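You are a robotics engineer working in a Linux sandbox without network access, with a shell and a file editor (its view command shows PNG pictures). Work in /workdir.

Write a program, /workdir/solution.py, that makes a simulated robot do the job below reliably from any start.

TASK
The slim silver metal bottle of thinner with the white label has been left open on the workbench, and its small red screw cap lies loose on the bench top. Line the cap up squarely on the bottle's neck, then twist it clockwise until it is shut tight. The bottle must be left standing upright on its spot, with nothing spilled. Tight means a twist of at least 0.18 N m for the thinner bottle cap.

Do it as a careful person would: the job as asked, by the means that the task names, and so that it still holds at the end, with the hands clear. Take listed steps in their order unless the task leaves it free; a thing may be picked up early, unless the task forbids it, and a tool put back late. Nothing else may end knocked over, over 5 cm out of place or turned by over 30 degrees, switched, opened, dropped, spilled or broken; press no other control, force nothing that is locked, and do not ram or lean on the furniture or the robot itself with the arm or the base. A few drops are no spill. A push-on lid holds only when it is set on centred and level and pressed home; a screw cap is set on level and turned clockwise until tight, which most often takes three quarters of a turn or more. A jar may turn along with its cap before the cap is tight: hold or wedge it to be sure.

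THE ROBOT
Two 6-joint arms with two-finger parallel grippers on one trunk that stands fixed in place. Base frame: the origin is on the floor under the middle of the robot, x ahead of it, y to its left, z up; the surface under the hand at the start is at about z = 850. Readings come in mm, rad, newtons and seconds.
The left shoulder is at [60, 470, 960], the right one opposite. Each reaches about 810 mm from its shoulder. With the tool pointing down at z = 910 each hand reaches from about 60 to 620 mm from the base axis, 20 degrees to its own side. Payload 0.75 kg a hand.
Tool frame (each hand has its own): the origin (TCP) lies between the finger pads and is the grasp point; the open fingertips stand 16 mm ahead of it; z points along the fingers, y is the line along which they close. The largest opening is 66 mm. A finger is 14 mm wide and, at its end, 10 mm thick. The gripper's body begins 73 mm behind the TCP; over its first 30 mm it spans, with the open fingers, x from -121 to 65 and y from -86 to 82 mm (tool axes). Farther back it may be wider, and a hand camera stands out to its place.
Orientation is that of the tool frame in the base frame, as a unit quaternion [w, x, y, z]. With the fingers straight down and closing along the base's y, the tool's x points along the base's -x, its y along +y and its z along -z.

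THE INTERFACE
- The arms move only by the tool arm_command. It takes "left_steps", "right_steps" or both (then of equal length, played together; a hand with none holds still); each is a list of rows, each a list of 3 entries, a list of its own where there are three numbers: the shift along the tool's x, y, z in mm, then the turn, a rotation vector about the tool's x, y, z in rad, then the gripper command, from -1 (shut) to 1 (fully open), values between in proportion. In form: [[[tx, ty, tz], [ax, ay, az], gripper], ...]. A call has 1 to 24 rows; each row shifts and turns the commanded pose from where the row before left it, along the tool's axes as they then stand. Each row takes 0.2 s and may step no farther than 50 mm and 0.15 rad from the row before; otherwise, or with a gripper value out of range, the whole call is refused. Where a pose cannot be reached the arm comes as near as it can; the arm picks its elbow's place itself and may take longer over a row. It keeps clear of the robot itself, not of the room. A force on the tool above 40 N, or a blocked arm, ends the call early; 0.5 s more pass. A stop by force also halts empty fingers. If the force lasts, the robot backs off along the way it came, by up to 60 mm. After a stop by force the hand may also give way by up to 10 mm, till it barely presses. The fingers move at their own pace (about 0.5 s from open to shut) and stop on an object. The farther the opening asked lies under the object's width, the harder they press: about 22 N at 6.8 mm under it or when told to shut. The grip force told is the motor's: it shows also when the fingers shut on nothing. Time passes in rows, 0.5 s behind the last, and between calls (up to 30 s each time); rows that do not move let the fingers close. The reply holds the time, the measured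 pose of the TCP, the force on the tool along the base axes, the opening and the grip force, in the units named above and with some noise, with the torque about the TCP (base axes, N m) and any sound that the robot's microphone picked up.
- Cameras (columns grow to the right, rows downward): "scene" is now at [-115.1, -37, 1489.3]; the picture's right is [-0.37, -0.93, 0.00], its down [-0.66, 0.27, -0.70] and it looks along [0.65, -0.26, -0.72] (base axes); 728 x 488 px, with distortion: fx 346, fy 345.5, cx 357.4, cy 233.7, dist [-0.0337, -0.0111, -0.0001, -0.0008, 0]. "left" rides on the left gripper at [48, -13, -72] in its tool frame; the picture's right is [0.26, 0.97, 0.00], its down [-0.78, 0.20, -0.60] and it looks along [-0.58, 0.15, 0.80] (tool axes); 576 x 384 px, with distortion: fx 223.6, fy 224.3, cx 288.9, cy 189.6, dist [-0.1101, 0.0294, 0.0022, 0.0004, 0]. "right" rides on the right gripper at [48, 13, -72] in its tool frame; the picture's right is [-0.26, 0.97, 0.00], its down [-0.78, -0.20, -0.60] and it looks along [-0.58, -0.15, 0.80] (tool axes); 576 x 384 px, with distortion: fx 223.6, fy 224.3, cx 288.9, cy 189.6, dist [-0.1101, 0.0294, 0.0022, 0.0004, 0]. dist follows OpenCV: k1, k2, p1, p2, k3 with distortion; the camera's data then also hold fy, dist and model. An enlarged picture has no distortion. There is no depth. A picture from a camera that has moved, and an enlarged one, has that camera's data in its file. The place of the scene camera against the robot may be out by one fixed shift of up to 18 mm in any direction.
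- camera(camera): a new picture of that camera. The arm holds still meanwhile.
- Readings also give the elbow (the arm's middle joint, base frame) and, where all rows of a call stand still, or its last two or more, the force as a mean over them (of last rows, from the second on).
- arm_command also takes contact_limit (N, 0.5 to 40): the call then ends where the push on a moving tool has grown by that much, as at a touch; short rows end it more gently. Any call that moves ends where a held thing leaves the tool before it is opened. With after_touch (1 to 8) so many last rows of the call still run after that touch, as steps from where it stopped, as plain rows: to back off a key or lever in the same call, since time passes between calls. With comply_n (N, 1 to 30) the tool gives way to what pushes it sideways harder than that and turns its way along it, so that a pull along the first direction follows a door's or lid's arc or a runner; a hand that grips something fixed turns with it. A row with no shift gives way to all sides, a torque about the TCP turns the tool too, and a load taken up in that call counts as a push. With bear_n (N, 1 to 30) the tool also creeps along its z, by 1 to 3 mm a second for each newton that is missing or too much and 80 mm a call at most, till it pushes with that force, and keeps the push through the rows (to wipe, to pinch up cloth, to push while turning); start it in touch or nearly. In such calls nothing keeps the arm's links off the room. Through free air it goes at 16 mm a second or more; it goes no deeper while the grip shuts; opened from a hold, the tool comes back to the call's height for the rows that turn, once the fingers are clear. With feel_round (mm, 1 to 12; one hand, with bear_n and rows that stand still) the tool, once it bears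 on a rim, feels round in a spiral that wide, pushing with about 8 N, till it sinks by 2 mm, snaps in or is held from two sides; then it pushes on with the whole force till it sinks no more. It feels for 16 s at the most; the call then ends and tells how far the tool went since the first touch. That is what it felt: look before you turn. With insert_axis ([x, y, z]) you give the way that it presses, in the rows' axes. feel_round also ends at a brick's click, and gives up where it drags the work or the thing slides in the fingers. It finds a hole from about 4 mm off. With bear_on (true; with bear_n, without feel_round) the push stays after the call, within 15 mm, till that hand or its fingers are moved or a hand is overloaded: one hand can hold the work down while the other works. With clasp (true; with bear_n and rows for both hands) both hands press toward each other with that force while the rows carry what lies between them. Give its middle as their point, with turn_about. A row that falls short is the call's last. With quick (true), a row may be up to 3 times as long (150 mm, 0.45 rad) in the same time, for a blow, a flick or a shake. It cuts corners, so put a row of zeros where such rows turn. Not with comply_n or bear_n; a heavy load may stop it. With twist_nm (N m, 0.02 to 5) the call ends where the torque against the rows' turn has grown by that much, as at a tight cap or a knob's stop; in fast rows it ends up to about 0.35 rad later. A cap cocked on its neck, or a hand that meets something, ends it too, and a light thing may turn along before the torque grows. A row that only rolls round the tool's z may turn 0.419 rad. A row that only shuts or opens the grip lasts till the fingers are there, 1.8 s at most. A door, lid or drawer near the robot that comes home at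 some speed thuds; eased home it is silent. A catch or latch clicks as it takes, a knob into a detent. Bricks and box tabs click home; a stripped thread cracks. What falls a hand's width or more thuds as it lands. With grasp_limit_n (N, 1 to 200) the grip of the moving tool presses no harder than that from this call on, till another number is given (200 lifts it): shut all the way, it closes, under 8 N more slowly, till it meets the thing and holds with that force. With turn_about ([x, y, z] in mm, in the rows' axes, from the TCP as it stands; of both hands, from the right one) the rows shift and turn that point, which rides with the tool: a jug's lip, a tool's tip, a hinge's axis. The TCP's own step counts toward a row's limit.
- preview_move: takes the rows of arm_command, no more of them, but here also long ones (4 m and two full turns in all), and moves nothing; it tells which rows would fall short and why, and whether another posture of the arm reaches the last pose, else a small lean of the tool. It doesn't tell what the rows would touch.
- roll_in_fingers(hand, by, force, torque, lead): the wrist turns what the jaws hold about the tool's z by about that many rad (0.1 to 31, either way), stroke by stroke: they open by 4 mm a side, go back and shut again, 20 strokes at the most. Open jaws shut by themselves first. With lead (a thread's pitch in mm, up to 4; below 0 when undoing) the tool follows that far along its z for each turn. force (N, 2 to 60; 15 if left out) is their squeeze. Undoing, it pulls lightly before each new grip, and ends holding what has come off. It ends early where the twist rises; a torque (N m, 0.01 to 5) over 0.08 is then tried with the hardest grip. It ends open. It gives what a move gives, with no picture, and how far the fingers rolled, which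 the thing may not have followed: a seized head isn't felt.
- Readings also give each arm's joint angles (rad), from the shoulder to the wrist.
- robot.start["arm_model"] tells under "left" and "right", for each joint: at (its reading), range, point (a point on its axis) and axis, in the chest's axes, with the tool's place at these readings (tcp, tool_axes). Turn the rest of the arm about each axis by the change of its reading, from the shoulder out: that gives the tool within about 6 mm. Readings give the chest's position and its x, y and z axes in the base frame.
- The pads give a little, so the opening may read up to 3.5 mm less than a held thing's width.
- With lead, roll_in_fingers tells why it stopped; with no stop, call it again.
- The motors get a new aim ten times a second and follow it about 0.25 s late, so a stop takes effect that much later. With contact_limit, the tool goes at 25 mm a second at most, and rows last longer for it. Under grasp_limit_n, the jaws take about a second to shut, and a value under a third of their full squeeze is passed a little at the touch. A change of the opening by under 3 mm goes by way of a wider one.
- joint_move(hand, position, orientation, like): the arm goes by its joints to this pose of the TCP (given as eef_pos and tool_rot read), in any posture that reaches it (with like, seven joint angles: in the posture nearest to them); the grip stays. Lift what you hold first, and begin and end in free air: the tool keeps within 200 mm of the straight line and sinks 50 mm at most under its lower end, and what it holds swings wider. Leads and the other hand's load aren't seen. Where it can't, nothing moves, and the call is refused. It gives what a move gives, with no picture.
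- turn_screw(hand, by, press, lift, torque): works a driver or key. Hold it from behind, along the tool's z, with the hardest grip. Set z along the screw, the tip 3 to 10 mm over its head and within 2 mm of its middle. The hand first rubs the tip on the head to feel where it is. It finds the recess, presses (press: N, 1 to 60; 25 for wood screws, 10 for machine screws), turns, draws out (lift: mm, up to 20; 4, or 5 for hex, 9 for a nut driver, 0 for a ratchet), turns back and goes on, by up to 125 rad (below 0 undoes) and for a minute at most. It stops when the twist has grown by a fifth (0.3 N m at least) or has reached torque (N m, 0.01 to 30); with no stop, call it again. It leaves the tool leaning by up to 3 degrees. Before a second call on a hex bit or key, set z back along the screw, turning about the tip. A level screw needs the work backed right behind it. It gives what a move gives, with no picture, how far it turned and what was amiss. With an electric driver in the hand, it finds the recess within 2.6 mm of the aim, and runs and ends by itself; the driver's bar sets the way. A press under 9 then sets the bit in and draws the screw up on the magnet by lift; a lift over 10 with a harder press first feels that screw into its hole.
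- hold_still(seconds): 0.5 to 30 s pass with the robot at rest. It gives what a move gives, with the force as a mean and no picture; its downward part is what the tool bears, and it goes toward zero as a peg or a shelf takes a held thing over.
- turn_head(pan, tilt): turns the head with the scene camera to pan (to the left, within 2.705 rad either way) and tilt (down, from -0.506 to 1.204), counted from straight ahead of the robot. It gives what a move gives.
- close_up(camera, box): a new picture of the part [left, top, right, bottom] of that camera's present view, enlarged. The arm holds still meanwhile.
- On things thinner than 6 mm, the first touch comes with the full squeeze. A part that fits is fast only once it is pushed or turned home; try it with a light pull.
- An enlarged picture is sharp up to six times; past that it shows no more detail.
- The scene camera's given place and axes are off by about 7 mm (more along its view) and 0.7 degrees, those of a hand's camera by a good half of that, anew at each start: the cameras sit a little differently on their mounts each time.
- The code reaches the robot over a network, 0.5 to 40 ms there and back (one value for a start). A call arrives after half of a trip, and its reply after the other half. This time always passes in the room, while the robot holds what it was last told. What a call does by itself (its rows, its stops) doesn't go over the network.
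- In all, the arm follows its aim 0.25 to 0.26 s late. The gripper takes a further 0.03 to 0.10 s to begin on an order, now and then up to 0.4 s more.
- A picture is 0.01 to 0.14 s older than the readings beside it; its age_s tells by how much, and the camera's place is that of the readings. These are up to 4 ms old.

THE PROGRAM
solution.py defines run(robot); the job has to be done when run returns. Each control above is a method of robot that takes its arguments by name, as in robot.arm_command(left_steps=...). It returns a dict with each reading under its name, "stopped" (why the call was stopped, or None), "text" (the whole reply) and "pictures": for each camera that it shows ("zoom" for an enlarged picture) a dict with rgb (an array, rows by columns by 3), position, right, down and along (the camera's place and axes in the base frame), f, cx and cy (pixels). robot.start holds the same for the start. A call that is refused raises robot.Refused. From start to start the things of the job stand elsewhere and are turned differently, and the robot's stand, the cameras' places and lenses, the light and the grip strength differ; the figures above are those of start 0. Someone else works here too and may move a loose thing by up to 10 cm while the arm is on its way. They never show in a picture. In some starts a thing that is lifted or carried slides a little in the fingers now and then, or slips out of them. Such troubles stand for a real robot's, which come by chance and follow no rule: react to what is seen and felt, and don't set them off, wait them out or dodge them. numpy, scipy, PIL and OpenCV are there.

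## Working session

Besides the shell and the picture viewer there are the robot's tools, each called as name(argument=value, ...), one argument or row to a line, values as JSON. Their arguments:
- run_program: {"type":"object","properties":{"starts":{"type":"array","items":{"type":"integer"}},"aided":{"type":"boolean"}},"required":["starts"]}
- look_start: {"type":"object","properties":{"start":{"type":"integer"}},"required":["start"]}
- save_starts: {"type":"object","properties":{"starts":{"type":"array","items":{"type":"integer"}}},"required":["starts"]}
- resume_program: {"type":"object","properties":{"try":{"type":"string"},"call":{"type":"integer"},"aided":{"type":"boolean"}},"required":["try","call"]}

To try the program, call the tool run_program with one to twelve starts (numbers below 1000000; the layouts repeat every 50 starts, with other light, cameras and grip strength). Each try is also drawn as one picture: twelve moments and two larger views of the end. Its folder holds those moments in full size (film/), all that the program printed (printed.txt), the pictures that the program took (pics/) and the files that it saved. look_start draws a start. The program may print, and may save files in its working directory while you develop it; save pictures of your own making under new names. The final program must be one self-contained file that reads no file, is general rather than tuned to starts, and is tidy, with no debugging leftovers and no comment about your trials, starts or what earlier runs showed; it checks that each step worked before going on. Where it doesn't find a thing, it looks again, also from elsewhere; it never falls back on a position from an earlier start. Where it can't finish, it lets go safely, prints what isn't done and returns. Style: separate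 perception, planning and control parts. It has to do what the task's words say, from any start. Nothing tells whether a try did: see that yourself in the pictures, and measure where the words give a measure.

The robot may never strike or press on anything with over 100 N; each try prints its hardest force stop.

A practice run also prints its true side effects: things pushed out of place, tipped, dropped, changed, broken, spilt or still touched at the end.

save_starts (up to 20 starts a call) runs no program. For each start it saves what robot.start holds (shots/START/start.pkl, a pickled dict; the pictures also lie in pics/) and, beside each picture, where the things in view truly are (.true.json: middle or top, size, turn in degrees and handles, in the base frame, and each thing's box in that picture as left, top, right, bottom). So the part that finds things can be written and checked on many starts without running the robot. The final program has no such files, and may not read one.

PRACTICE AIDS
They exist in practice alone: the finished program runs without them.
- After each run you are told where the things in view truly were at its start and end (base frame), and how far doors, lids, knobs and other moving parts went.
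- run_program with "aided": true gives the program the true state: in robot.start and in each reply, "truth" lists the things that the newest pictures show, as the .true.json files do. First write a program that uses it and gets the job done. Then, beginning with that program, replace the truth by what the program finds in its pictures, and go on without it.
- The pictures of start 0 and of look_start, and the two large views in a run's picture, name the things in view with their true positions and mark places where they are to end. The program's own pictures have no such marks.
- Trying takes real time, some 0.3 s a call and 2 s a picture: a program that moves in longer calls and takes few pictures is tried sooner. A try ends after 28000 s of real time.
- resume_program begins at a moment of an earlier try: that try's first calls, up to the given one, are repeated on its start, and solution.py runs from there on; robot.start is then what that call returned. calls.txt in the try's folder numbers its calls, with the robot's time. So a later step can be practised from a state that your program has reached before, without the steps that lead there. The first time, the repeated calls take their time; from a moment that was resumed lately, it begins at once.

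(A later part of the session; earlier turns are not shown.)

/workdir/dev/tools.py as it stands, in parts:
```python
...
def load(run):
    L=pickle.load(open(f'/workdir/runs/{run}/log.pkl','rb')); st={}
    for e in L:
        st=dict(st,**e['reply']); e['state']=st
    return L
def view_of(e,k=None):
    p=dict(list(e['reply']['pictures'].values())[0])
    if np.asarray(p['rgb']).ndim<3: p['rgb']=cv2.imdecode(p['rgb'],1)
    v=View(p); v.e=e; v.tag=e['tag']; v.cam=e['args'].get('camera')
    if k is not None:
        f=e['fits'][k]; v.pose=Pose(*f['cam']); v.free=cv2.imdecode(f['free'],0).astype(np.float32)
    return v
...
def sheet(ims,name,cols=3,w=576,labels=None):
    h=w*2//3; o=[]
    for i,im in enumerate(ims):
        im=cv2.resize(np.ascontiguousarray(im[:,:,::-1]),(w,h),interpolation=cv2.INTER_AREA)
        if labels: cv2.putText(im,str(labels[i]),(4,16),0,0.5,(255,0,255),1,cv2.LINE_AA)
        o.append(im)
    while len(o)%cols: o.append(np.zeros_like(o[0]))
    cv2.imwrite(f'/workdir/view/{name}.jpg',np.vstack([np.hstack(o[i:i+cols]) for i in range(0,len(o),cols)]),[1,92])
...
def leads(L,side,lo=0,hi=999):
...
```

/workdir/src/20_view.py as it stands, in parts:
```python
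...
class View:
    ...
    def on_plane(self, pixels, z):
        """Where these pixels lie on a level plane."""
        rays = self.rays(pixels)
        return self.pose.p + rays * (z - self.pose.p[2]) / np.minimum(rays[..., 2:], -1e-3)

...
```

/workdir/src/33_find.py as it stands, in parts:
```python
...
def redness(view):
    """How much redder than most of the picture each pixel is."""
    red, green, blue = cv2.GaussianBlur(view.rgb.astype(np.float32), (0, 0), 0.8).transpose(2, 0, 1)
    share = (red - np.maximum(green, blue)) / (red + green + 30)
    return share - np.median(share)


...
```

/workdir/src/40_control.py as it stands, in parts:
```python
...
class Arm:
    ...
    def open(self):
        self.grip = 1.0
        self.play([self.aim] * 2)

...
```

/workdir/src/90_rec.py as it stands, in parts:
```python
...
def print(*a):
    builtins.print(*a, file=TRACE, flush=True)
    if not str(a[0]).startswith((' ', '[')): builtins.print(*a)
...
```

run_program(
  starts=[9,10,13,14,15,16,17,18,19,20,21,36],
  aided=true,
)

```text
start 9: the program ran to its end; ended at 179 s after 171 calls; force stops 0; side effects: none; picture: runs/021_start9/film.png
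truly, at the start (base frame, mm): thinner bottle middle [370.0, -144.0, 920.0], turned 14.0 degrees; thinner bottle cap middle [400.0, 70.0, 856.0], turned -90.0 degrees; plywood wing rib middle [616.0, -349.0, 851.0], turned -82.0 degrees; blue servo middle [625.0, 215.0, 863.0], turned -55.0 degrees
truly, at the end (base frame, mm): thinner bottle middle [371.0, -141.0, 920.0], turned 15.0 degrees; thinner bottle cap middle [371.0, -141.0, 996.0], turned -3.0 degrees; plywood wing rib middle [616.0, -349.0, 851.0], turned -82.0 degrees
truly, parts that move: bench scale tare button slides from 0 (shut) to 2 (open) mm: -0 at the start, -0 to -0 on the way, -0 at the end; blue servo's arm turns from -90 (shut) to 90 (open) degrees: -0 at the start, -0 to -0 on the way, -0 at the end; top drawer slides from 0 (shut) to 380 (open) mm: 0 at the start, 0 to 0 on the way, 0 at the end
Done: the cap is tight and the bottle stands on its spot.
calls 172 sim 179 real 472 cpu 40

start 10: the program ran to its end; ended at 173 s after 173 calls; force stops 0; side effects: none; picture: runs/021_start10/film.png
truly, at the start (base frame, mm): thinner bottle middle [444.0, -38.0, 920.0], turned 153.0 degrees; thinner bottle cap middle [400.0, 120.0, 856.0], turned -90.0 degrees; foam tailplane middle [637.0, -760.0, 854.0], turned -99.0 degrees; blue servo middle [625.0, 265.0, 863.0], turned -55.0 degrees
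truly, at the end (base frame, mm): thinner bottle middle [446.0, -34.0, 920.0], turned 150.0 degrees; thinner bottle cap middle [446.0, -34.0, 996.0], turned -10.0 degrees; plywood wing rib middle [616.0, -299.0, 851.0], turned -82.0 degrees; bench scale tare button middle [698.0, -329.0, 869.0], slid to -0.0 (shut 0.0, open 2.0); spruce block middle [755.0, -70.0, 859.0], turned -90.0 degrees
truly, parts that move: bench scale tare button slides from 0 (shut) to 2 (open) mm: -0 at the start, -0 to -0 on the way, -0 at the end; blue servo's arm turns from -90 (shut) to 90 (open) degrees: -0 at the start, -0 to -0 on the way, -0 at the end; top drawer slides from 0 (shut) to 380 (open) mm: 0 at the start, 0 to 0 on the way, 0 at the end
Setting the bottle down: the bottle is not where it was expected.
Done: the cap is tight and the bottle stands on its spot.
calls 174 sim 173 real 467 cpu 41

start 13: the program ran to its end; ended at 182 s after 180 calls; force stops 0; side effects: none; picture: runs/021_start13/film.png
truly, at the start (base frame, mm): thinner bottle middle [370.0, 19.0, 920.0], turned -138.0 degrees; thinner bottle cap middle [400.0, 120.0, 856.0], turned -90.0 degrees
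truly, at the end (base frame, mm): thinner bottle middle [371.0, 20.0, 920.0], turned -144.0 degrees; thinner bottle cap middle [371.0, 20.0, 996.0], turned 0.0 degrees; plywood wing rib middle [615.0, -299.0, 851.0], turned -82.0 degrees
truly, parts that move: blue servo's arm turns from -90 (shut) to 90 (open) degrees: -0 at the start, -0 to -0 on the way, -0 at the end; bench scale tare button slides from 0 (shut) to 2 (open) mm: -0 at the start, -0 to -0 on the way, -0 at the end; top drawer slides from 0 (shut) to 380 (open) mm: 0 at the start, 0 to 0 on the way, 0 at the end
Done: the cap is tight and the bottle stands on its spot.
calls 181 sim 182 real 456 cpu 41

start 14: the program ran to its end; ended at 175 s after 175 calls; force stops 0; side effects: none; picture: runs/021_start14/film.png
truly, at the start (base frame, mm): thinner bottle middle [348.0, -20.0, 920.0], turned 61.0 degrees; thinner bottle cap middle [350.0, 70.0, 856.0], turned -90.0 degrees; plywood wing rib middle [566.0, -349.0, 851.0], turned -82.0 degrees; blue servo middle [575.0, 215.0, 863.0], turned -55.0 degrees
truly, at the end (base frame, mm): thinner bottle middle [349.0, -20.0, 920.0], turned 57.0 degrees; thinner bottle cap middle [349.0, -20.0, 996.0], turned 4.0 degrees; plywood wing rib middle [566.0, -349.0, 851.0], turned -82.0 degrees; plywood wing rib middle [575.0, 388.0, 851.0], turned -102.0 degrees; blue servo's arm middle [581.0, 206.0, 878.0], turned to -0.0 degrees (shut -90.0, open 90.0); blue servo middle [575.0, 215.0, 863.0], turned -55.0 degrees
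truly, parts that move: blue servo's arm turns from -90 (shut) to 90 (open) degrees: -0 at the start, -0 to -0 on the way, -0 at the end; bench scale tare button slides from 0 (shut) to 2 (open) mm: -0 at the start, -0 to -0 on the way, -0 at the end; top drawer slides from 0 (shut) to 380 (open) mm: 0 at the start, 0 to 0 on the way, 0 at the end
Done: the cap is tight and the bottle stands on its spot.
calls 176 sim 175 real 477 cpu 42

start 15: the program ran to its end; ended at 181 s after 178 calls; force stops 0; side effects: none; picture: runs/021_start15/film.png
truly, at the start (base frame, mm): thinner bottle middle [358.0, -156.0, 920.0], turned -46.0 degrees; thinner bottle cap middle [350.0, 20.0, 856.0], turned -90.0 degrees; plywood wing rib middle [566.0, -399.0, 851.0], turned -82.0 degrees; blue servo middle [575.0, 165.0, 863.0], turned -55.0 degrees; bench scale tare button middle [648.0, -429.0, 869.0], slid to -0.0 (shut 0.0, open 2.0); spruce block middle [705.0, -170.0, 859.0], turned -90.0 degrees
truly, at the end (base frame, mm): thinner bottle middle [358.0, -151.0, 920.0], turned -57.0 degrees; thinner bottle cap middle [358.0, -151.0, 996.0], turned -5.0 degrees; plywood wing rib middle [566.0, -399.0, 851.0], turned -82.0 degrees; plywood wing rib middle [575.0, 338.0, 851.0], turned -102.0 degrees; blue servo's arm middle [581.0, 156.0, 878.0], turned to -0.0 degrees (shut -90.0, open 90.0); blue servo middle [575.0, 165.0, 863.0], turned -55.0 degrees
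truly, parts that move: bench scale tare button slides from 0 (shut) to 2 (open) mm: -0 at the start, -0 to -0 on the way, -0 at the end; blue servo's arm turns from -90 (shut) to 90 (open) degrees: -0 at the start, -0 to -0 on the way, -0 at the end; top drawer slides from 0 (shut) to 380 (open) mm: 0 at the start, 0 to 0 on the way, 0 at the end
Setting the bottle down: it has slid in the fingers.
Setting the bottle down: it has slid in the fingers.
Done: the cap is tight and the bottle stands on its spot.
calls 179 sim 181 real 485 cpu 45

start 16: the program ran to its end; ended at 327 s after 247 calls; force stops 1, the hardest at 40 N; side effects: none; picture: runs/021_start16/film.png
truly, at the start (base frame, mm): thinner bottle middle [477.0, -116.0, 920.0], turned -156.0 degrees; thinner bottle cap middle [350.0, 70.0, 856.0], turned -90.0 degrees; plywood wing rib middle [566.0, -349.0, 851.0], turned -82.0 degrees; blue servo middle [575.0, 215.0, 863.0], turned -55.0 degrees
truly, at the end (base frame, mm): thinner bottle middle [481.0, -116.0, 920.0], turned -165.0 degrees; thinner bottle cap middle [481.0, -116.0, 999.0], turned -108.0 degrees; plywood wing rib middle [566.0, -349.0, 851.0], turned -82.0 degrees; bench scale tare button middle [648.0, -379.0, 869.0], slid to -0.0 (shut 0.0, open 2.0); spruce block middle [705.0, -120.0, 859.0], turned -90.0 degrees; plywood wing rib middle [575.0, 388.0, 851.0], turned -102.0 degrees; bench scale middle [740.0, -335.0, 859.0], turned -97.0 degrees; blue servo's arm middle [581.0, 206.0, 878.0], turned to -0.0 degrees (shut -90.0, open 90.0); blue servo middle [575.0, 215.0, 863.0], turned -55.0 degrees; plywood panel middle [705.0, 80.0, 856.0], turned -90.0 degrees
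truly, parts that move: blue servo's arm turns from -90 (shut) to 90 (open) degrees: -0 at the start, -0 to -0 on the way, -0 at the end; bench scale tare button slides from 0 (shut) to 2 (open) mm: -0 at the start, -0 to -0 on the way, -0 at the end; top drawer slides from 0 (shut) to 380 (open) mm: 0 at the start, 0 to 0 on the way, 0 at the end
Trying again: the left arm fell short: stopped in row 2 (right hand): the force on the tool passed its limit at 40 N (the readings are from after the stop); the commanded pose is now the measured one.
Trying again: the cap is not where it was expected.
Setting the bottle down: it has slid in the fingers.
Trying again: the cap is not where it was expected.
Trying again: the cap is out of reach.
Trying again: the cap is out of reach.
Trying again: the cap is out of reach.
Trying again: the cap is out of reach.
Trying again: the cap is out of reach.
Setting the bottle down: it has slid in the fingers.
Not done: the cap is not tight (the cap is out of reach).
calls 248 sim 327 real 846 cpu 121

start 17: the program ran to its end; ended at 281 s after 286 calls; force stops 0; side effects: none; picture: runs/021_start17/film.png
truly, at the start (base frame, mm): thinner bottle middle [450.0, -86.0, 920.0], turned -59.0 degrees; thinner bottle cap middle [350.0, 120.0, 856.0], turned -90.0 degrees; plywood wing rib middle [565.0, -299.0, 851.0], turned -82.0 degrees; blue servo middle [575.0, 265.0, 863.0], turned -55.0 degrees
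truly, at the end (base frame, mm): thinner bottle middle [455.0, -88.0, 920.0], turned -57.0 degrees; plywood wing rib middle [565.0, -299.0, 851.0], turned -82.0 degrees; bench scale tare button middle [648.0, -329.0, 869.0], slid to -0.0 (shut 0.0, open 2.0); spruce block middle [705.0, -70.0, 859.0], turned -90.0 degrees; blue servo's arm middle [581.0, 256.0, 878.0], turned to -0.0 degrees (shut -90.0, open 90.0); blue servo middle [575.0, 265.0, 863.0], turned -55.0 degrees; bench scale middle [740.0, -285.0, 859.0], turned -97.0 degrees; plywood wing rib middle [576.0, 438.0, 851.0], turned -102.0 degrees
truly, parts that move: blue servo's arm turns from -90 (shut) to 90 (open) degrees: -0 at the start, -0 to -0 on the way, -0 at the end; bench scale tare button slides from 0 (shut) to 2 (open) mm: -0 at the start, -0 to -0 on the way, -0 at the end; top drawer slides from 0 (shut) to 380 (open) mm: 0 at the start, 0 to 0 on the way, 0 at the end
Trying again: the left arm fell short: stopped in row 6 (left hand): the held thing left the tool; the commanded pose is now the measured one.
Trying again: the left arm fell short: stopped in row 1 (left hand): the held thing left the tool; the commanded pose is now the measured one.
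Trying again: the cap is not where it was expected.
Trying again: the cap is nowhere to be seen.
Trying again: the cap is nowhere to be seen.
Trying again: the cap is nowhere to be seen.
Trying again: the cap is nowhere to be seen.
Trying again: the cap is nowhere to be seen.
Setting the bottle down: it has slid in the fingers.
Not done: the cap is not tight (the cap is nowhere to be seen).
calls 287 sim 281 real 712 cpu 51

start 18: the program ran to its end; ended at 184 s after 187 calls; force stops 0; side effects: none; picture: runs/021_start18/film.png
truly, at the start (base frame, mm): thinner bottle middle [491.0, -21.0, 920.0], turned 114.0 degrees; thinner bottle cap middle [350.0, 70.0, 856.0], turned -90.0 degrees; plywood wing rib middle [566.0, -349.0, 851.0], turned -82.0 degrees; blue servo middle [575.0, 215.0, 863.0], turned -55.0 degrees
truly, at the end (base frame, mm): thinner bottle middle [489.0, -15.0, 920.0], turned 116.0 degrees; thinner bottle cap middle [489.0, -15.0, 996.0], turned 2.0 degrees; spruce block middle [705.0, -120.0, 859.0], turned -90.0 degrees; plywood wing rib middle [566.0, -349.0, 851.0], turned -82.0 degrees; blue servo's arm middle [581.0, 206.0, 878.0], turned to -0.0 degrees (shut -90.0, open 90.0); plywood panel middle [705.0, 80.0, 856.0], turned -90.0 degrees; blue servo middle [575.0, 215.0, 863.0], turned -55.0 degrees; bench scale tare button middle [648.0, -379.0, 869.0], slid to -0.0 (shut 0.0, open 2.0); plywood wing rib middle [575.0, 388.0, 851.0], turned -102.0 degrees; bench scale middle [740.0, -335.0, 859.0], turned -97.0 degrees
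truly, parts that move: blue servo's arm turns from -90 (shut) to 90 (open) degrees: -0 at the start, -0 to -0 on the way, -0 at the end; bench scale tare button slides from 0 (shut) to 2 (open) mm: -0 at the start, -0 to -0 on the way, -0 at the end; top drawer slides from 0 (shut) to 380 (open) mm: 0 at the start, 0 to 0 on the way, 0 at the end
Done: the cap is tight and the bottle stands on its spot.
calls 188 sim 184 real 462 cpu 41

start 19: the program ran to its end; ended at 174 s after 178 calls; force stops 0; side effects: none; picture: runs/021_start19/film.png
truly, at the start (base frame, mm): thinner bottle middle [300.0, -82.0, 920.0], turned 57.0 degrees; thinner bottle cap middle [350.0, 70.0, 856.0], turned -90.0 degrees; plywood wing rib middle [565.0, -349.0, 851.0], turned -82.0 degrees; blue servo middle [575.0, 215.0, 863.0], turned -55.0 degrees
truly, at the end (base frame, mm): thinner bottle middle [302.0, -83.0, 920.0], turned 58.0 degrees; thinner bottle cap middle [302.0, -83.0, 996.0], turned 2.0 degrees; plywood wing rib middle [565.0, -349.0, 851.0], turned -82.0 degrees; blue servo's arm middle [581.0, 206.0, 878.0], turned to -0.0 degrees (shut -90.0, open 90.0); plywood wing rib middle [575.0, 388.0, 851.0], turned -102.0 degrees; blue servo middle [575.0, 215.0, 863.0], turned -55.0 degrees
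truly, parts that move: blue servo's arm turns from -90 (shut) to 90 (open) degrees: -0 at the start, -0 to -0 on the way, -0 at the end; top drawer slides from 0 (shut) to 380 (open) mm: 0 at the start, 0 to 0 on the way, 0 at the end
Done: the cap is tight and the bottle stands on its spot.
calls 179 sim 174 real 457 cpu 41

start 20: the program ran to its end; ended at 338 s after 366 calls; force stops 0; side effects: none; picture: runs/021_start20/film.png
truly, at the start (base frame, mm): thinner bottle middle [410.0, -56.0, 920.0], turned 95.0 degrees; thinner bottle cap middle [350.0, 20.0, 856.0], turned -90.0 degrees; blue servo middle [575.0, 165.0, 863.0], turned -55.0 degrees; plywood wing rib middle [565.0, -399.0, 851.0], turned -82.0 degrees
truly, at the end (base frame, mm): thinner bottle middle [414.0, -58.0, 920.0], turned 106.0 degrees; thinner bottle cap middle [399.0, 363.0, 856.0], turned 15.0 degrees; plywood wing rib middle [565.0, -399.0, 851.0], turned -82.0 degrees; spruce block middle [705.0, -170.0, 859.0], turned -90.0 degrees; plywood wing rib middle [575.0, 338.0, 851.0], turned -102.0 degrees; blue servo's arm middle [581.0, 156.0, 878.0], turned to -0.0 degrees (shut -90.0, open 90.0); blue servo middle [575.0, 165.0, 863.0], turned -55.0 degrees; plywood panel middle [705.0, 30.0, 856.0], turned -90.0 degrees
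truly, parts that move: blue servo's arm turns from -90 (shut) to 90 (open) degrees: -0 at the start, -0 to -0 on the way, -0 at the end; bench scale tare button slides from 0 (shut) to 2 (open) mm: -0 at the start, -0 to -0 on the way, -0 at the end; top drawer slides from 0 (shut) to 380 (open) mm: 0 at the start, 0 to 0 on the way, 0 at the end; second drawer slides from 0 (shut) to 380 (open) mm: 0 at the start, 0 to 0 on the way, 0 at the end
Trying again: the left arm fell short: stopped in row 1 (left hand): the held thing left the tool; the commanded pose is now the measured one.
Trying again: the cap is nowhere to be seen.
Trying again: the cap is nowhere to be seen.
Trying again: the cap is nowhere to be seen.
Trying again: the cap is nowhere to be seen.
Trying again: the cap is nowhere to be seen.
Trying again: the cap is nowhere to be seen.
Trying again: the cap is nowhere to be seen.
Setting the bottle down: it has slid in the fingers.
Setting the bottle down: it has slid in the fingers.
Not done: the cap is not tight (the cap is nowhere to be seen).
calls 367 sim 338 real 841 cpu 65

start 21: the program ran to its end; ended at 167 s after 160 calls; force stops 0; side effects: none; picture: runs/021_start21/film.png
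truly, at the start (base frame, mm): thinner bottle middle [492.0, -111.0, 920.0], turned -109.0 degrees; thinner bottle cap middle [350.0, 20.0, 856.0], turned -90.0 degrees; blue servo middle [575.0, 165.0, 863.0], turned -55.0 degrees; plywood wing rib middle [565.0, -399.0, 851.0], turned -82.0 degrees
truly, at the end (base frame, mm): thinner bottle middle [498.0, -108.0, 920.0], turned -113.0 degrees; thinner bottle cap middle [498.0, -108.0, 996.0], turned -19.0 degrees; plywood wing rib middle [565.0, -399.0, 851.0], turned -82.0 degrees; spruce block middle [705.0, -170.0, 859.0], turned -90.0 degrees; plywood panel middle [705.0, 30.0, 856.0], turned -90.0 degrees; blue servo's arm middle [581.0, 156.0, 878.0], turned to -0.0 degrees (shut -90.0, open 90.0); plywood wing rib middle [575.0, 338.0, 851.0], turned -102.0 degrees; blue servo middle [575.0, 165.0, 863.0], turned -55.0 degrees; bench scale middle [740.0, -385.0, 859.0], turned -97.0 degrees
truly, parts that move: blue servo's arm turns from -90 (shut) to 90 (open) degrees: -0 at the start, -0 to -0 on the way, -0 at the end; bench scale tare button slides from 0 (shut) to 2 (open) mm: -0 at the start, -0 to -0 on the way, -0 at the end; top drawer slides from 0 (shut) to 380 (open) mm: 0 at the start, 0 to 0 on the way, 0 at the end; second drawer slides from 0 (shut) to 380 (open) mm: 0 at the start, 0 to 0 on the way, 0 at the end
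Done: the cap is tight and the bottle stands on its spot.
calls 161 sim 166 real 438 cpu 43

start 36: the program ran to its end; ended at 202 s after 197 calls; force stops 0; side effects: none; picture: runs/021_start36/film.png
truly, at the start (base frame, mm): thinner bottle middle [286.0, -3.0, 920.0], turned 5.0 degrees; thinner bottle cap middle [350.0, 20.0, 856.0], turned -90.0 degrees; blue servo middle [575.0, 165.0, 863.0], turned -55.0 degrees
truly, at the end (base frame, mm): thinner bottle middle [288.0, -2.0, 920.0], turned 5.0 degrees; thinner bottle cap middle [288.0, -2.0, 996.0], turned 4.0 degrees; plywood wing rib middle [575.0, 338.0, 851.0], turned -102.0 degrees; blue servo's arm middle [581.0, 156.0, 878.0], turned to -0.0 degrees (shut -90.0, open 90.0); blue servo middle [575.0, 165.0, 863.0], turned -55.0 degrees
truly, parts that move: blue servo's arm turns from -90 (shut) to 90 (open) degrees: -0 at the start, -0 to -0 on the way, -0 at the end; top drawer slides from 0 (shut) to 380 (open) mm: 0 at the start, 0 to 0 on the way, 0 at the end
Done: the cap is tight and the bottle stands on its spot.
calls 198 sim 202 real 497 cpu 50
```

```bash
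cd /workdir && show(){ echo "== $1 $2-$3"; sed -n "/^\[$2 /,/^\[$3 /p" runs/$1/trace.txt | cut -c1-${4:-190}; }; grep -n "^\[\|^Try\|note" runs/021_start16/trace.txt | cut -c1-120 | sed -n 1,34p | awk '{printf "%s ; ", $0}'; echo; awk '/close_bottle\/seat/{f=1} f{print; if(++n>42) exit}' runs/021_start16/trace.txt | cut -c1-420
```

```text
5:[7 t=7] close_bottle ; 6:[7 t=7] close_bottle/hold_bottle ; 9:[14 t=16] close_bottle/hold_bottle/take ; 19:[35 t=38] close_bottle/fetch_cap ; 21:[38 t=40] close_bottle/fetch_cap/spot_cap ; 23:[42 t=49] close_bottle/fetch_cap/pick ; 31:[57 t=59] close_bottle/wait_at ; 35:[60 t=63] close_bottle/carry ; 46:[70 t=76] close_bottle/carry/set_down ; 54:[81 t=86] close_bottle/wait_at ; 57:[83 t=86] close_bottle/seat ; 75:     [100] note: stops so far: 1, the hardest at 40 N | stopped in row 2 (right hand): the force on the tool passed i ; 77:Trying again: the left arm fell short: stopped in row 2 (right hand): the force on the tool passed its limit at 40 N  ; 78:[101 t=102] recover ; 79:     [101] note: stops so far: 1, the hardest at 40 N ; 80:[102 t=102] recover/park ; 81:     [102] note: stops so far: 1, the hardest at 40 N ; 82:     [103] note: stops so far: 1, the hardest at 40 N ; 83:     [104] note: stops so far: 1, the hardest at 40 N ; 84:     [105] note: stops so far: 1, the hardest at 40 N ; 85:     [106] note: stops so far: 1, the hardest at 40 N ; 86:     [107] note: stops so far: 1, the hardest at 40 N ; 87:[108 t=114] close_bottle ; 88:[108 t=114] close_bottle/hold_bottle ; 89:[109 t=114] close_bottle/fetch_cap ; 91:[112 t=114] close_bottle/fetch_cap/carry ; 92:     [112] note: stops so far: 1, the hardest at 40 N ; 96:     [114] note: stops so far: 1, the hardest at 40 N ; 100:     [116] note: stops so far: 1, the hardest at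 40 N ; 104:[118 t=121] close_bottle/fetch_cap/carry/set_down ; 105:     [118] note: stops so far: 1, the hardest at 40 N ; 108:     [119] note: stops so far: 1, the hardest at 40 N ; 111:     [120] note: stops so far: 1, the hardest at 40 N ; 112:     [121] note: stops so far: 1, the hardest at 40 N ; 
[83 t=86] close_bottle/seat
     [83] truth thinner bottle cap [382.0, 312.0, 908.0] tilt 1 yaw -63.0
     [84] truth thinner bottle cap [385.0, 312.0, 1043.0] tilt 1 yaw -61.0
     [86] truth thinner bottle cap [375.0, 162.0, 1048.0] tilt 1 yaw -81.0
     [88] LIFTED_CAP sup 0.96 merit 151 p [ 371.6  165.7 1054.7] tilt [4.6 1.9] d [-0.2 -0.2 -1.2]
     held [0.5 0.4 6.3] [ 0.7 -0.1]
     [88] BOTTLE sup 0.54 merit 203 p [367.8 126.5 993. ] tilt [5.1 2.6] d [-12.1   6.3   0.4]
     [89] truth thinner bottle cap [368.0, 148.0, 1025.0] tilt 1 yaw -82.0
     [91] LIFTED_CAP sup 0.94 merit 208 p [ 364.6  153.2 1032.3] tilt [4.9 2.4] d [0.1 0.5 0.5]
     held [0.1 0.3 5.7] [ 0.3 -0. ]
     [91] BOTTLE sup 0.61 merit 342 p [370.  127.8 992. ] tilt [5.5 2.4] d [ 2.3  1.4 -1. ]
     [92] truth thinner bottle cap [367.0, 148.0, 1011.0] tilt 0 yaw -82.0
     [95] LIFTED_CAP sup 0.92 merit 208 p [ 365.3  153.6 1017.8] tilt [5.6 2.5] d [-0.1  0.1 -0.5]
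     held [-0.1  0.3  6.3] [0.1 0. ]
     [95] BOTTLE sup 0.66 merit 402 p [371.4 128.4 992.4] tilt [5.5 2.4] d [1.3 0.6 0.4]
     [96] truth thinner bottle cap [378.0, 124.0, 1008.0] tilt 1 yaw -82.0
     [99] LIFTED_CAP sup 0.88 merit 262 p [ 373.5  129.1 1014.2] tilt [6.4 2.1] d [ 0.2 -0.4  0.8]
     held [0.4 0.3 5.5] [ 0.3 -0.6]
     [100] note: stops so far: 1, the hardest at 40 N | stopped in row 2 (right hand): the force on the tool passed its limit at 40 N (the readings are from after the stop); the commanded pose is now the measured one
     [100] truth thinner bottle cap [376.0, 125.0, 999.0] tilt 0 yaw -82.0
Trying again: the left arm fell short: stopped in row 2 (right hand): the force on the tool passed its limit at 40 N (the readings are from after the stop); the commanded pose is now the measured one.
[101 t=102] recover
     [101] note: stops so far: 1, the hardest at 40 N
[102 t=102] recover/park
     [102] note: stops so far: 1, the hardest at 40 N
     [103] note: stops so far: 1, the hardest at 40 N
     [104] note: stops so far: 1, the hardest at 40 N
     [105] note: stops so far: 1, the hardest at 40 N
     [106] note: stops so far: 1, the hardest at 40 N
     [107] note: stops so far: 1, the hardest at 40 N
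[108 t=114] close_bottle
[108 t=114] close_bottle/hold_bottle
[109 t=114] close_bottle/fetch_cap
     [111] find LYING_CAP [507.  156.2 871.6] sup 0.61
[112 t=114] close_bottle/fetch_cap/carry
     [112] note: stops so far: 1, the hardest at 40 N
     [112] truth thinner bottle [376.0, 125.0, 925.0] tilt 1 yaw -140.0
     [112] truth thinner bottle cap [377.0, 126.0, 1004.0] tilt 1 yaw -82.0
     [113] BOTTLE sup 0.56 merit 274 p [379.9 121.  996.7] tilt [ 2.5 -1.1] d [-0.3 -0.5  0.7]
     [114] note: stops so far: 1, the hardest at 40 N
     [114] truth thinner bottle [376.0, 85.0, 935.0] tilt 0 yaw -141.0
     [114] truth thinner bottle cap [376.0, 85.0, 1014.0] tilt 0 yaw -83.0
     [115] BOTTLE sup 0.58 merit 285 p [ 379.3   79.8 1007. ] tilt [ 2.2 -1.7] d [-0.2 -0.5  0.5]
```

```bash
cd /workdir && for s in 17 20; do echo == $s; awk '/fetch_cap\/pick/{f=1} f{print} /nowhere/{exit}' runs/021_start$s/trace.txt | grep -v " BOTTLE sup\|truth thinner bottle \[\|lower\|shut right" | cut -c1-170; done
```

```text
== 17
[42 t=48] close_bottle/fetch_cap/pick
     [45] LYING_CAP sup 0.79 merit 231 p [352.9 131.8 858.5] tilt [-1.6 -3.7] d [-15.3 -10.   -1.7]
     [48] LYING_CAP sup 0.77 merit 331 p [355.  127.  860.2] tilt [-1.1 -4.1] d [ 2.1 -4.8  1.6]
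     [51] LYING_CAP sup 0.77 merit 339 p [355.4 125.7 860.6] tilt [-0.2 -4.9] d [ 0.4 -1.3  0.5]
     shut left 31.5 32.8
     [56] truth thinner bottle cap [350.0, 120.0, 879.0] tilt 0 yaw -90.0
     [58] LIFTED_CAP sup 0.90 merit 264 p [355.3 125.8 884.3] tilt [ 0.2 -5.6] d [-1.2  0.4  1. ]
     held [0.7 0.9 4.3] [0.3 0.1]
[59 t=60] close_bottle/wait_at
     [59] truth thinner bottle cap [378.0, 299.0, 886.0] tilt 1 yaw -68.0
     [61] LIFTED_CAP sup 0.90 merit 261 p [381.  304.  892.1] tilt [ 2.2 -4.3] d [0.3 0.4 0.2]
     held [0.5 0.4 4.1] [ 0.9 -0.2]
[62 t=63] close_bottle/carry
[72 t=75] close_bottle/carry/set_down
[82 t=84] close_bottle/wait_at
     [83] LIFTED_CAP sup 0.88 merit 253 p [380.9 306.  893.5] tilt [ 2.5 -4.4] d [-0.3 -0.5 -0.2]
     held [0.8 0.9 4.3] [ 1.3 -0.3]
[84 t=84] close_bottle/seat
     [84] truth thinner bottle cap [378.0, 301.0, 903.0] tilt 1 yaw -70.0
     [85] truth thinner bottle cap [377.0, 302.0, 1039.0] tilt 2 yaw -71.0
     [87] note: heard: thud | stopped in row 6 (left hand): the held thing left the tool; the commanded pose is now the measured one
     [87] truth thinner bottle cap [294.0, 473.0, 869.0] tilt 98 yaw -58.0
Trying again: the left arm fell short: stopped in row 6 (left hand): the held thing left the tool; the commanded pose is now the measured one.
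[88 t=91] recover
     [88] note: stopped in row 1 (left hand): the held thing left the tool; the commanded pose is now the measured one
Trying again: the left arm fell short: stopped in row 1 (left hand): the held thing left the tool; the commanded pose is now the measured one.
[89 t=92] recover
[90 t=92] recover/park
[94 t=102] close_bottle
[94 t=102] close_bottle/hold_bottle
[95 t=102] close_bottle/fetch_cap
     [97] find LYING_CAP None
     [97] find LYING_CAP [474.9 175.1 860.2] sup 0.48
[98 t=103] close_bottle/fetch_cap/carry
[104 t=110] close_bottle/fetch_cap/carry/set_down
[117 t=122] close_bottle/fetch_cap/spot_cap
     [120] find LYING_CAP None
Trying again: the cap is not where it was expected.
[121 t=131] recover
[122 t=132] recover/park
[126 t=142] close_bottle
[126 t=142] close_bottle/hold_bottle
[127 t=142] close_bottle/fetch_cap
     [129] find LYING_CAP None
     [129] find LYING_CAP None
     [132] find LYING_CAP None
     [132] find LYING_CAP None
     [135] find LYING_CAP None
     [135] find LYING_CAP None
[136 t=146] close_bottle/fetch_cap/survey/park
     [139] find LYING_CAP None
[140 t=150] close_bottle/fetch_cap/survey/park
     [143] find LYING_CAP None
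[144 t=154] close_bottle/fetch_cap/survey/park
     [147] find LYING_CAP None
Trying again: the cap is nowhere to be seen.
== 20
[60 t=67] close_bottle/fetch_cap/pick
     [62] LYING_CAP sup 0.83 merit 255 p [345.1  14.4 862.7] tilt [1.  1.2] d [-0.3  7.9 -2.2]
     settle left 8 calls, miss [-0.4 -0.3  1.4] within 1.5
     [72] LYING_CAP sup 0.83 merit 358 p [346.2  15.2 863.7] tilt [1.2 1.7] d [1.1 0.8 1. ]
     [79] LYING_CAP sup 0.82 merit 370 p [346.5  16.  863.7] tilt [1.  1.8] d [ 0.3  0.8 -0. ]
     shut left 31.4 32.6
     [83] truth thinner bottle cap [351.0, 20.0, 887.0] tilt 0 yaw -90.0
     [85] LIFTED_CAP sup 0.84 merit 241 p [346.9  15.7 895.9] tilt [0.6 1.4] d [ 0.  -1.2  0.1]
     held [1.6 0.1 6. ] [0.5 0.4]
[86 t=86] close_bottle/wait_at
     [86] truth thinner bottle cap [380.0, 312.0, 889.0] tilt 2 yaw -60.0
     [88] LIFTED_CAP sup 0.89 merit 254 p [379.2 309.6 897.2] tilt [-0.4  2.8] d [-0.4  0.8 -0.3]
     held [ 0.8 -0.1  6.3] [0.4 0.3]
[89 t=90] close_bottle/carry
[101 t=105] close_bottle/carry/set_down
[113 t=116] close_bottle/wait_at
     [114] LIFTED_CAP sup 0.89 merit 259 p [378.4 310.9 898.7] tilt [-0.5  3. ] d [ 0.1 -0.5  0.2]
     held [1.2 0.1 6.1] [0.4 0.4]
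[115 t=116] close_bottle/seat
     [115] truth thinner bottle cap [379.0, 314.0, 909.0] tilt 2 yaw -63.0
     [116] truth thinner bottle cap [380.0, 315.0, 1035.0] tilt 2 yaw -62.0
     [118] truth thinner bottle cap [372.0, 169.0, 1040.0] tilt 0 yaw -82.0
     [120] LIFTED_CAP sup 0.96 merit 145 p [ 368.5  165.1 1047.7] tilt [0.8 2.1] d [ 0.4  0.  -7. ]
     held [ 1.1 -0.4 13. ] [ 0.4 -0.2]
     [121] truth thinner bottle cap [363.0, 149.0, 1024.0] tilt 1 yaw -84.0
     [123] LIFTED_CAP sup 0.91 merit 206 p [ 358.9  145.2 1031.1] tilt [0.1 2.7] d [-0.9 -0.2 -0.2]
     held [ 1.   0.5 13.2] [-0.3 -0.1]
     [124] truth thinner bottle cap [362.0, 148.0, 1011.0] tilt 0 yaw -84.0
     [126] LIFTED_CAP sup 0.89 merit 211 p [ 358.6  144.2 1018. ] tilt [0.4 2.1] d [0.3 0.2 0.1]
     held [ 0.9  0.2 13.1] [-0.4 -0.1]
     [127] note: heard: thud | stopped in row 1 (left hand): the held thing left the tool; the commanded pose is now the measured one
     [127] truth thinner bottle cap [399.0, 363.0, 856.0] tilt 0 yaw 15.0
Trying again: the left arm fell short: stopped in row 1 (left hand): the held thing left the tool; the commanded pose is now the measured one.
[128 t=128] recover
[129 t=128] recover/park
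[135 t=140] close_bottle
[135 t=140] close_bottle/hold_bottle
[136 t=140] close_bottle/fetch_cap
     [138] find LYING_CAP None
     [138] find LYING_CAP None
     [141] find LYING_CAP None
     [141] find LYING_CAP None
     [144] find LYING_CAP None
     [144] find LYING_CAP None
[145 t=144] close_bottle/fetch_cap/survey/park
     [148] find LYING_CAP None
[149 t=147] close_bottle/fetch_cap/survey/park
     [152] find LYING_CAP None
[153 t=151] close_bottle/fetch_cap/survey/park
     [156] find LYING_CAP None
Trying again: the cap is nowhere to be seen.
```

```bash
cd /workdir && cat > dev/an10.py <<'E'
exec(open('/workdir/dev/tools.py').read())
L=load('021_start16')
for i in list(range(68,82))+list(range(94,103)):
    e=L[i]; s=e['state']
    if e['name'] in('camera','close_up'): continue
    print(i,e['tag'][-28:],list(e['args'])[0][:5],'R',s['right_eef_pos'],s['right_ft_force'],s['right_gripper_width'],'L',s['left_eef_pos'],s['left_ft_force'])
leads(L,'left',96,100); leads(L,'right',76,80)
import os
print('right force after the last grip / max during twist')
for d in sorted(glob.glob('/workdir/runs/021_*')+glob.glob('/workdir/runs/019_*')):
    L=load(os.path.basename(d)); k=[i for i,e in enumerate(L) if '/seat' in e['tag']]
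    F=np.array([e['state']['right_ft_force'] for e in L]); G=np.array([e['state']['left_ft_force'] for e in L])
    print(os.path.basename(d),F[k[0]],F[k[-1]],'max R %.0f L %.0f'%(np.linalg.norm(F,axis=1).max(),np.linalg.norm(G,axis=1).max()),L[np.linalg.norm(F,axis=1).argmax()]['tag'][-25:],L[np.linalg.norm(G,axis=1).argmax()]['tag'][-25:])
E
python3 dev/an10.py
```

```text
68 close_bottle/carry/travel right R [379.9, 125.3, 944.3] [-7.7, -15.2, 2.1] 58.6 L [381.2, 311.7, 900.2] [7.6, -2.8, -2.9]
70 _bottle/carry/set_down/lower right R [379.9, 125.9, 931.6] [-8.1, -14.0, 4.6] 58.6 L [381.2, 311.7, 900.4] [7.5, -4.0, -3.9]
71 _bottle/carry/set_down/lower right R [380.0, 125.7, 928.4] [-1.7, -0.5, 4.3] 58.6 L [381.3, 312.0, 900.4] [6.8, -4.4, -3.7]
72 _bottle/carry/set_down/lower right R [379.8, 125.9, 927.5] [-4.5, -9.3, 6.4] 58.6 L [381.3, 312.0, 900.5] [7.4, -4.2, -2.6]
73 _bottle/carry/set_down/lower right R [379.9, 126.0, 927.3] [-4.1, -5.8, 7.2] 58.6 L [381.3, 312.0, 900.6] [6.6, -3.5, -2.9]
74 _bottle/carry/set_down/lower right R [379.8, 126.1, 927.4] [2.1, 2.6, -1.0] 58.6 L [381.4, 312.0, 900.7] [7.6, -3.1, -1.8]
75 e_bottle/carry/set_down/open right R [379.9, 126.1, 927.6] [1.5, 2.7, 0.1] 65.8 L [381.4, 312.0, 900.8] [6.1, -2.5, -2.8]
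78 close_bottle/grip/shut right R [379.8, 126.2, 927.9] [0.9, 0.4, -0.3] 65.8 L [381.3, 312.0, 901.0] [6.4, -3.2, -3.5]
79 close_bottle/grip/shut right R [379.8, 126.1, 927.9] [2.9, 2.3, 0.2] 58.8 L [381.3, 312.0, 901.1] [5.6, -3.2, -3.7]
96 close_bottle/seat/settle left_ R [379.4, 126.2, 927.9] [0.6, 1.8, 0.9] 58.8 L [376.0, 129.5, 1021.7] [-16.2, 16.6, -8.5]
97 close_bottle/seat/settle left_ R [379.4, 126.2, 927.9] [1.1, 0.1, -0.3] 58.8 L [374.3, 129.8, 1019.6] [17.9, -17.2, 6.7]
100 close_bottle/seat left_ R [379.8, 126.0, 927.8] [-2.0, -2.8, 1.3] 58.8 L [374.3, 130.1, 1012.9] [-5.2, 5.8, -5.6]
101 recover left_ R [379.5, 126.2, 927.9] [-1.7, -2.7, 1.7] 58.8 L [374.0, 130.3, 1013.0] [-4.4, 5.2, -6.1]
102 recover/park/open left_ R [379.6, 126.2, 927.9] [-1.7, -3.3, -0.4] 58.8 L [374.1, 130.2, 1013.2] [0.6, -1.6, -1.5]
96 close_bottle/seat/settle moved [  23   91 -131    1   36   26] lead [ 6 11 -4 -6  0  7] [-16.2, 16.6, -8.5]
97 close_bottle/seat/settle moved [ 2  1  6 -1  1  1] lead [  5 -26   9  -6  -5   8] [17.9, -17.2, 6.7]
100 close_bottle/seat moved [  2  -5  30  -7 -30   7] lead [0 0 0 0 0 0] [-5.2, 5.8, -5.6]
78 close_bottle/grip/shut moved [ 0 -1  0  1  1  0] lead [  1 -24  -9  -1  -3   0] [0.9, 0.4, -0.3]
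79 close_bottle/grip/shut moved [-1  0  1 -3 -1  4] lead [  1 -25  -9   2  -2  -3] [2.9, 2.3, 0.2]
right force after the last grip / max during twist
019_start1 [-2.7 -3.9  0.2] [ 0.  -0.1 -0.4] max R 21 L 26 eturn_bottle/carry/travel ch_cap/spot_cap/go/settle
019_start11 [-1.1  0.7 -0.9] [ 0.6  0.4 -0.6] max R 22 L 27 eturn_bottle/carry/travel close_bottle/twist
019_start12 [0.  2.2 0.7] [-4.7 -7.2  0.5] max R 24 L 30 ttle/carry/set_down/lower tle/fetch_cap/pick/settle
019_start2 [-1.4 -1.5  0. ] [-1.  -3.1 -0.2] max R 21 L 24 eturn_bottle/carry/travel ch_cap/spot_cap/go/settle
019_start22 [-0.8 -3.7 -0.3] [-0.4 -0.4  0. ] max R 19 L 33 eturn_bottle/carry/travel return_bottle/park/go
019_start36 [-0.1  1.   0. ] [-0.2  0.7  0.3] max R 21 L 32 close_bottle/carry/travel ch_cap/spot_cap/go/settle
019_start4 [-1.1 -3.2 -0.8] [ 0.2 -0.4 -0.1] max R 22 L 23 eturn_bottle/carry/travel ch_cap/spot_cap/go/settle
019_start47 [-1.  -1.5  0.1] [-0.1  0.4  0.2] max R 21 L 27 eturn_bottle/carry/travel ch_cap/spot_cap/go/settle
019_start5 [-0.2  0.5  0.4] [ 0.3  0.7 -0.4] max R 20 L 26 eturn_bottle/carry/travel close_bottle/seat/settle
019_start6 [ 1.9  1.7 -0.6] [-0.6 -0.5  0.6] max R 23 L 22 eturn_bottle/carry/travel close_bottle/seat/settle
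019_start7 [ 0.3 -0.8  0.4] [1.7 3.3 0.5] max R 22 L 33 eturn_bottle/carry/travel tle/fetch_cap/pick/settle
019_start8 [ 0.2 -1.  -0.7] [-0.5 -1.2  0. ] max R 21 L 27 tle/carry/close_in/settle return_bottle/park/go
021_start10 [ 3.9  4.5 -0.1] [1.1 1.5 1. ] max R 23 L 27 ttle/carry/set_down/lower close_bottle/seat
021_start13 [-0.5  1.9 -0.9] [-0.5  0.7  0.2] max R 22 L 25 eturn_bottle/carry/travel return_bottle/park/go
021_start14 [-1.9 -3.6  0.3] [ 1.  -0.3  0.3] max R 20 L 27 eturn_bottle/carry/travel close_bottle/seat
021_start15 [-1.5 -1.1  0.1] [ 0.6 -0.1  0.3] max R 17 L 30 eturn_bottle/carry/travel return_bottle/park/go
021_start16 [1.3 2.8 0.3] [-2.  -2.8  1.3] max R 21 L 33 le/fetch_cap/carry/travel ch_cap/spot_cap/go/settle
021_start17 [-2.  -1.7 -0.5] [0.6 0.3 0.9] max R 21 L 31 le/fetch_cap/carry/travel ch_cap/spot_cap/go/settle
021_start18 [1.5 1.2 0.7] [-1.6 -1.9 -0.7] max R 21 L 30 eturn_bottle/carry/travel return_bottle/park/go
021_start19 [1.9 0.7 0.5] [ 1.1  1.2 -0.2] max R 17 L 27 eturn_bottle/carry/travel close_bottle/seat/settle
021_start20 [2.4 4.7 0.2] [-0.5 -2.6 -0.1] max R 20 L 29 let_go/carry/travel ch_cap/spot_cap/go/settle
021_start21 [ 1.8  0.8 -0.8] [-1.7 -2.2  0.3] max R 24 L 26 eturn_bottle/carry/travel close_bottle/twist
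021_start36 [-1.1 -2.  -1.1] [0.4 2.9 0.8] max R 20 L 30 eturn_bottle/carry/travel ch_cap/spot_cap/go/settle
021_start9 [3.1 6.9 0. ] [ 1.   1.7 -0.2] max R 22 L 30 close_bottle/grip/settle return_bottle/park/go
```

View /workdir/runs/021_start17/film.png

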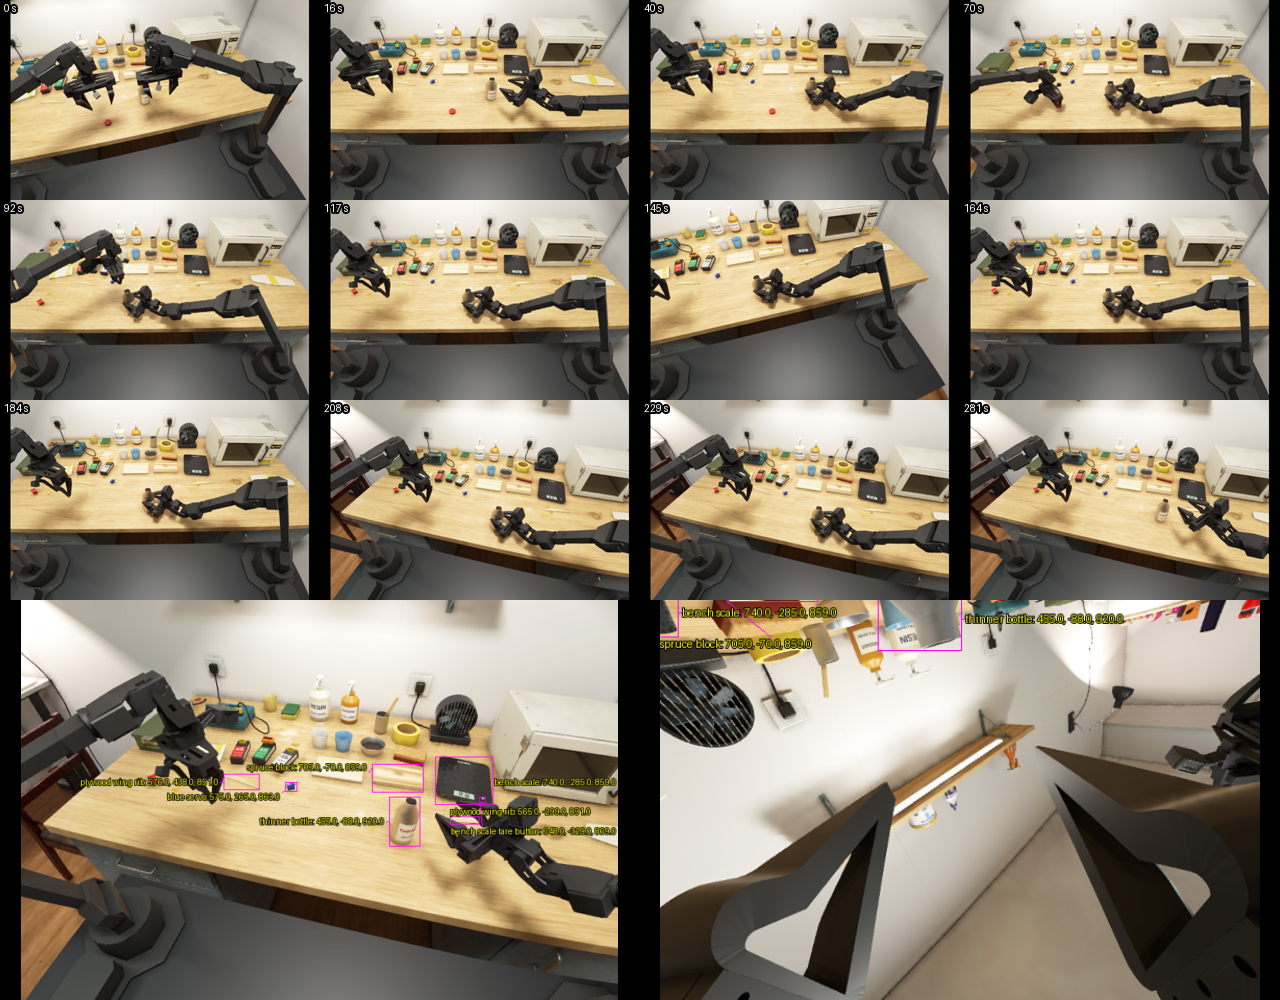

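```bash
cd /workdir && cat > dev/an11.py <<'E'
exec(open('/workdir/dev/tools.py').read())
ims=[];lab=[]
for run,ks in (('021_start17',(96,134,139)),('021_start20',(137,143,148,156))):
    L=load(run)
    for k in ks:
        while L[k]['name']!='camera': k-=1
        v=view_of(L[k]); red=redness(v)
        n,_,st,mid=cv2.connectedComponentsWithStats((red>0.12).astype(np.uint8))
        pts=[(v.on_plane(m,860).round(),a) for m,a in zip(mid[1:],st[1:,4]) if a>25]
        print(run,k,[(p[:2].tolist(),int(a)) for p,a in pts if 100<p[0]<650],[t for t in L[k]['reply'].get('truth',[]) if 'cap' in t['name']])
        ims.append(v.rgb); lab.append(f'{run} {k}')
sheet([ims[i] for i in(1,2,4,5)],'a',2,800,[lab[i] for i in (1,2,4,5)])
E
python3 dev/an11.py
```

```text
021_start17 96 [([474.0, 730.0], 209), ([475.0, 176.0], 40), ([318.0, 137.0], 37), ([190.0, -21.0], 5996), ([130.0, 644.0], 170)] []
021_start17 134 [([643.0, 1422.0], 525), ([222.0, 886.0], 7003), ([476.0, 730.0], 154), ([186.0, 13.0], 5814), ([228.0, -170.0], 114), ([230.0, -332.0], 796)] []
021_start17 139 [([248.0, 303.0], 1434), ([216.0, 100.0], 4408), ([173.0, -76.0], 138)] []
021_start20 137 [([480.0, 892.0], 379), ([407.0, 374.0], 206), ([207.0, -60.0], 5618), ([174.0, 658.0], 971)] [{'name': 'thinner bottle cap', 'centre': [399.0, 363.0, 856.0], 'size': [33.0, 33.0, 12.0], 'yaw': 15.0, 'tilt': 0, 'foot_top_z': [850.0, 862.0]}]
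021_start20 143 [([268.0, 889.0], 8740), ([407.0, 376.0], 177), ([206.0, -50.0], 6183)] [{'name': 'thinner bottle cap', 'centre': [399.0, 363.0, 856.0], 'size': [33.0, 33.0, 12.0], 'yaw': 15.0, 'tilt': 0, 'foot_top_z': [850.0, 862.0]}]
021_start20 148 [([219.0, 254.0], 623), ([229.0, 280.0], 53), ([233.0, 123.0], 56), ([381.0, 352.0], 573), ([233.0, 97.0], 46)] [{'name': 'thinner bottle cap', 'centre': [399.0, 363.0, 856.0], 'size': [33.0, 33.0, 12.0], 'yaw': 15.0, 'tilt': 0, 'foot_top_z': [850.0, 862.0]}]
021_start20 156 [([388.0, 352.0], 817)] [{'name': 'thinner bottle cap', 'centre': [399.0, 363.0, 856.0], 'size': [33.0, 33.0, 12.0], 'yaw': 15.0, 'tilt': 0, 'foot_top_z': [850.0, 862.0]}]
```

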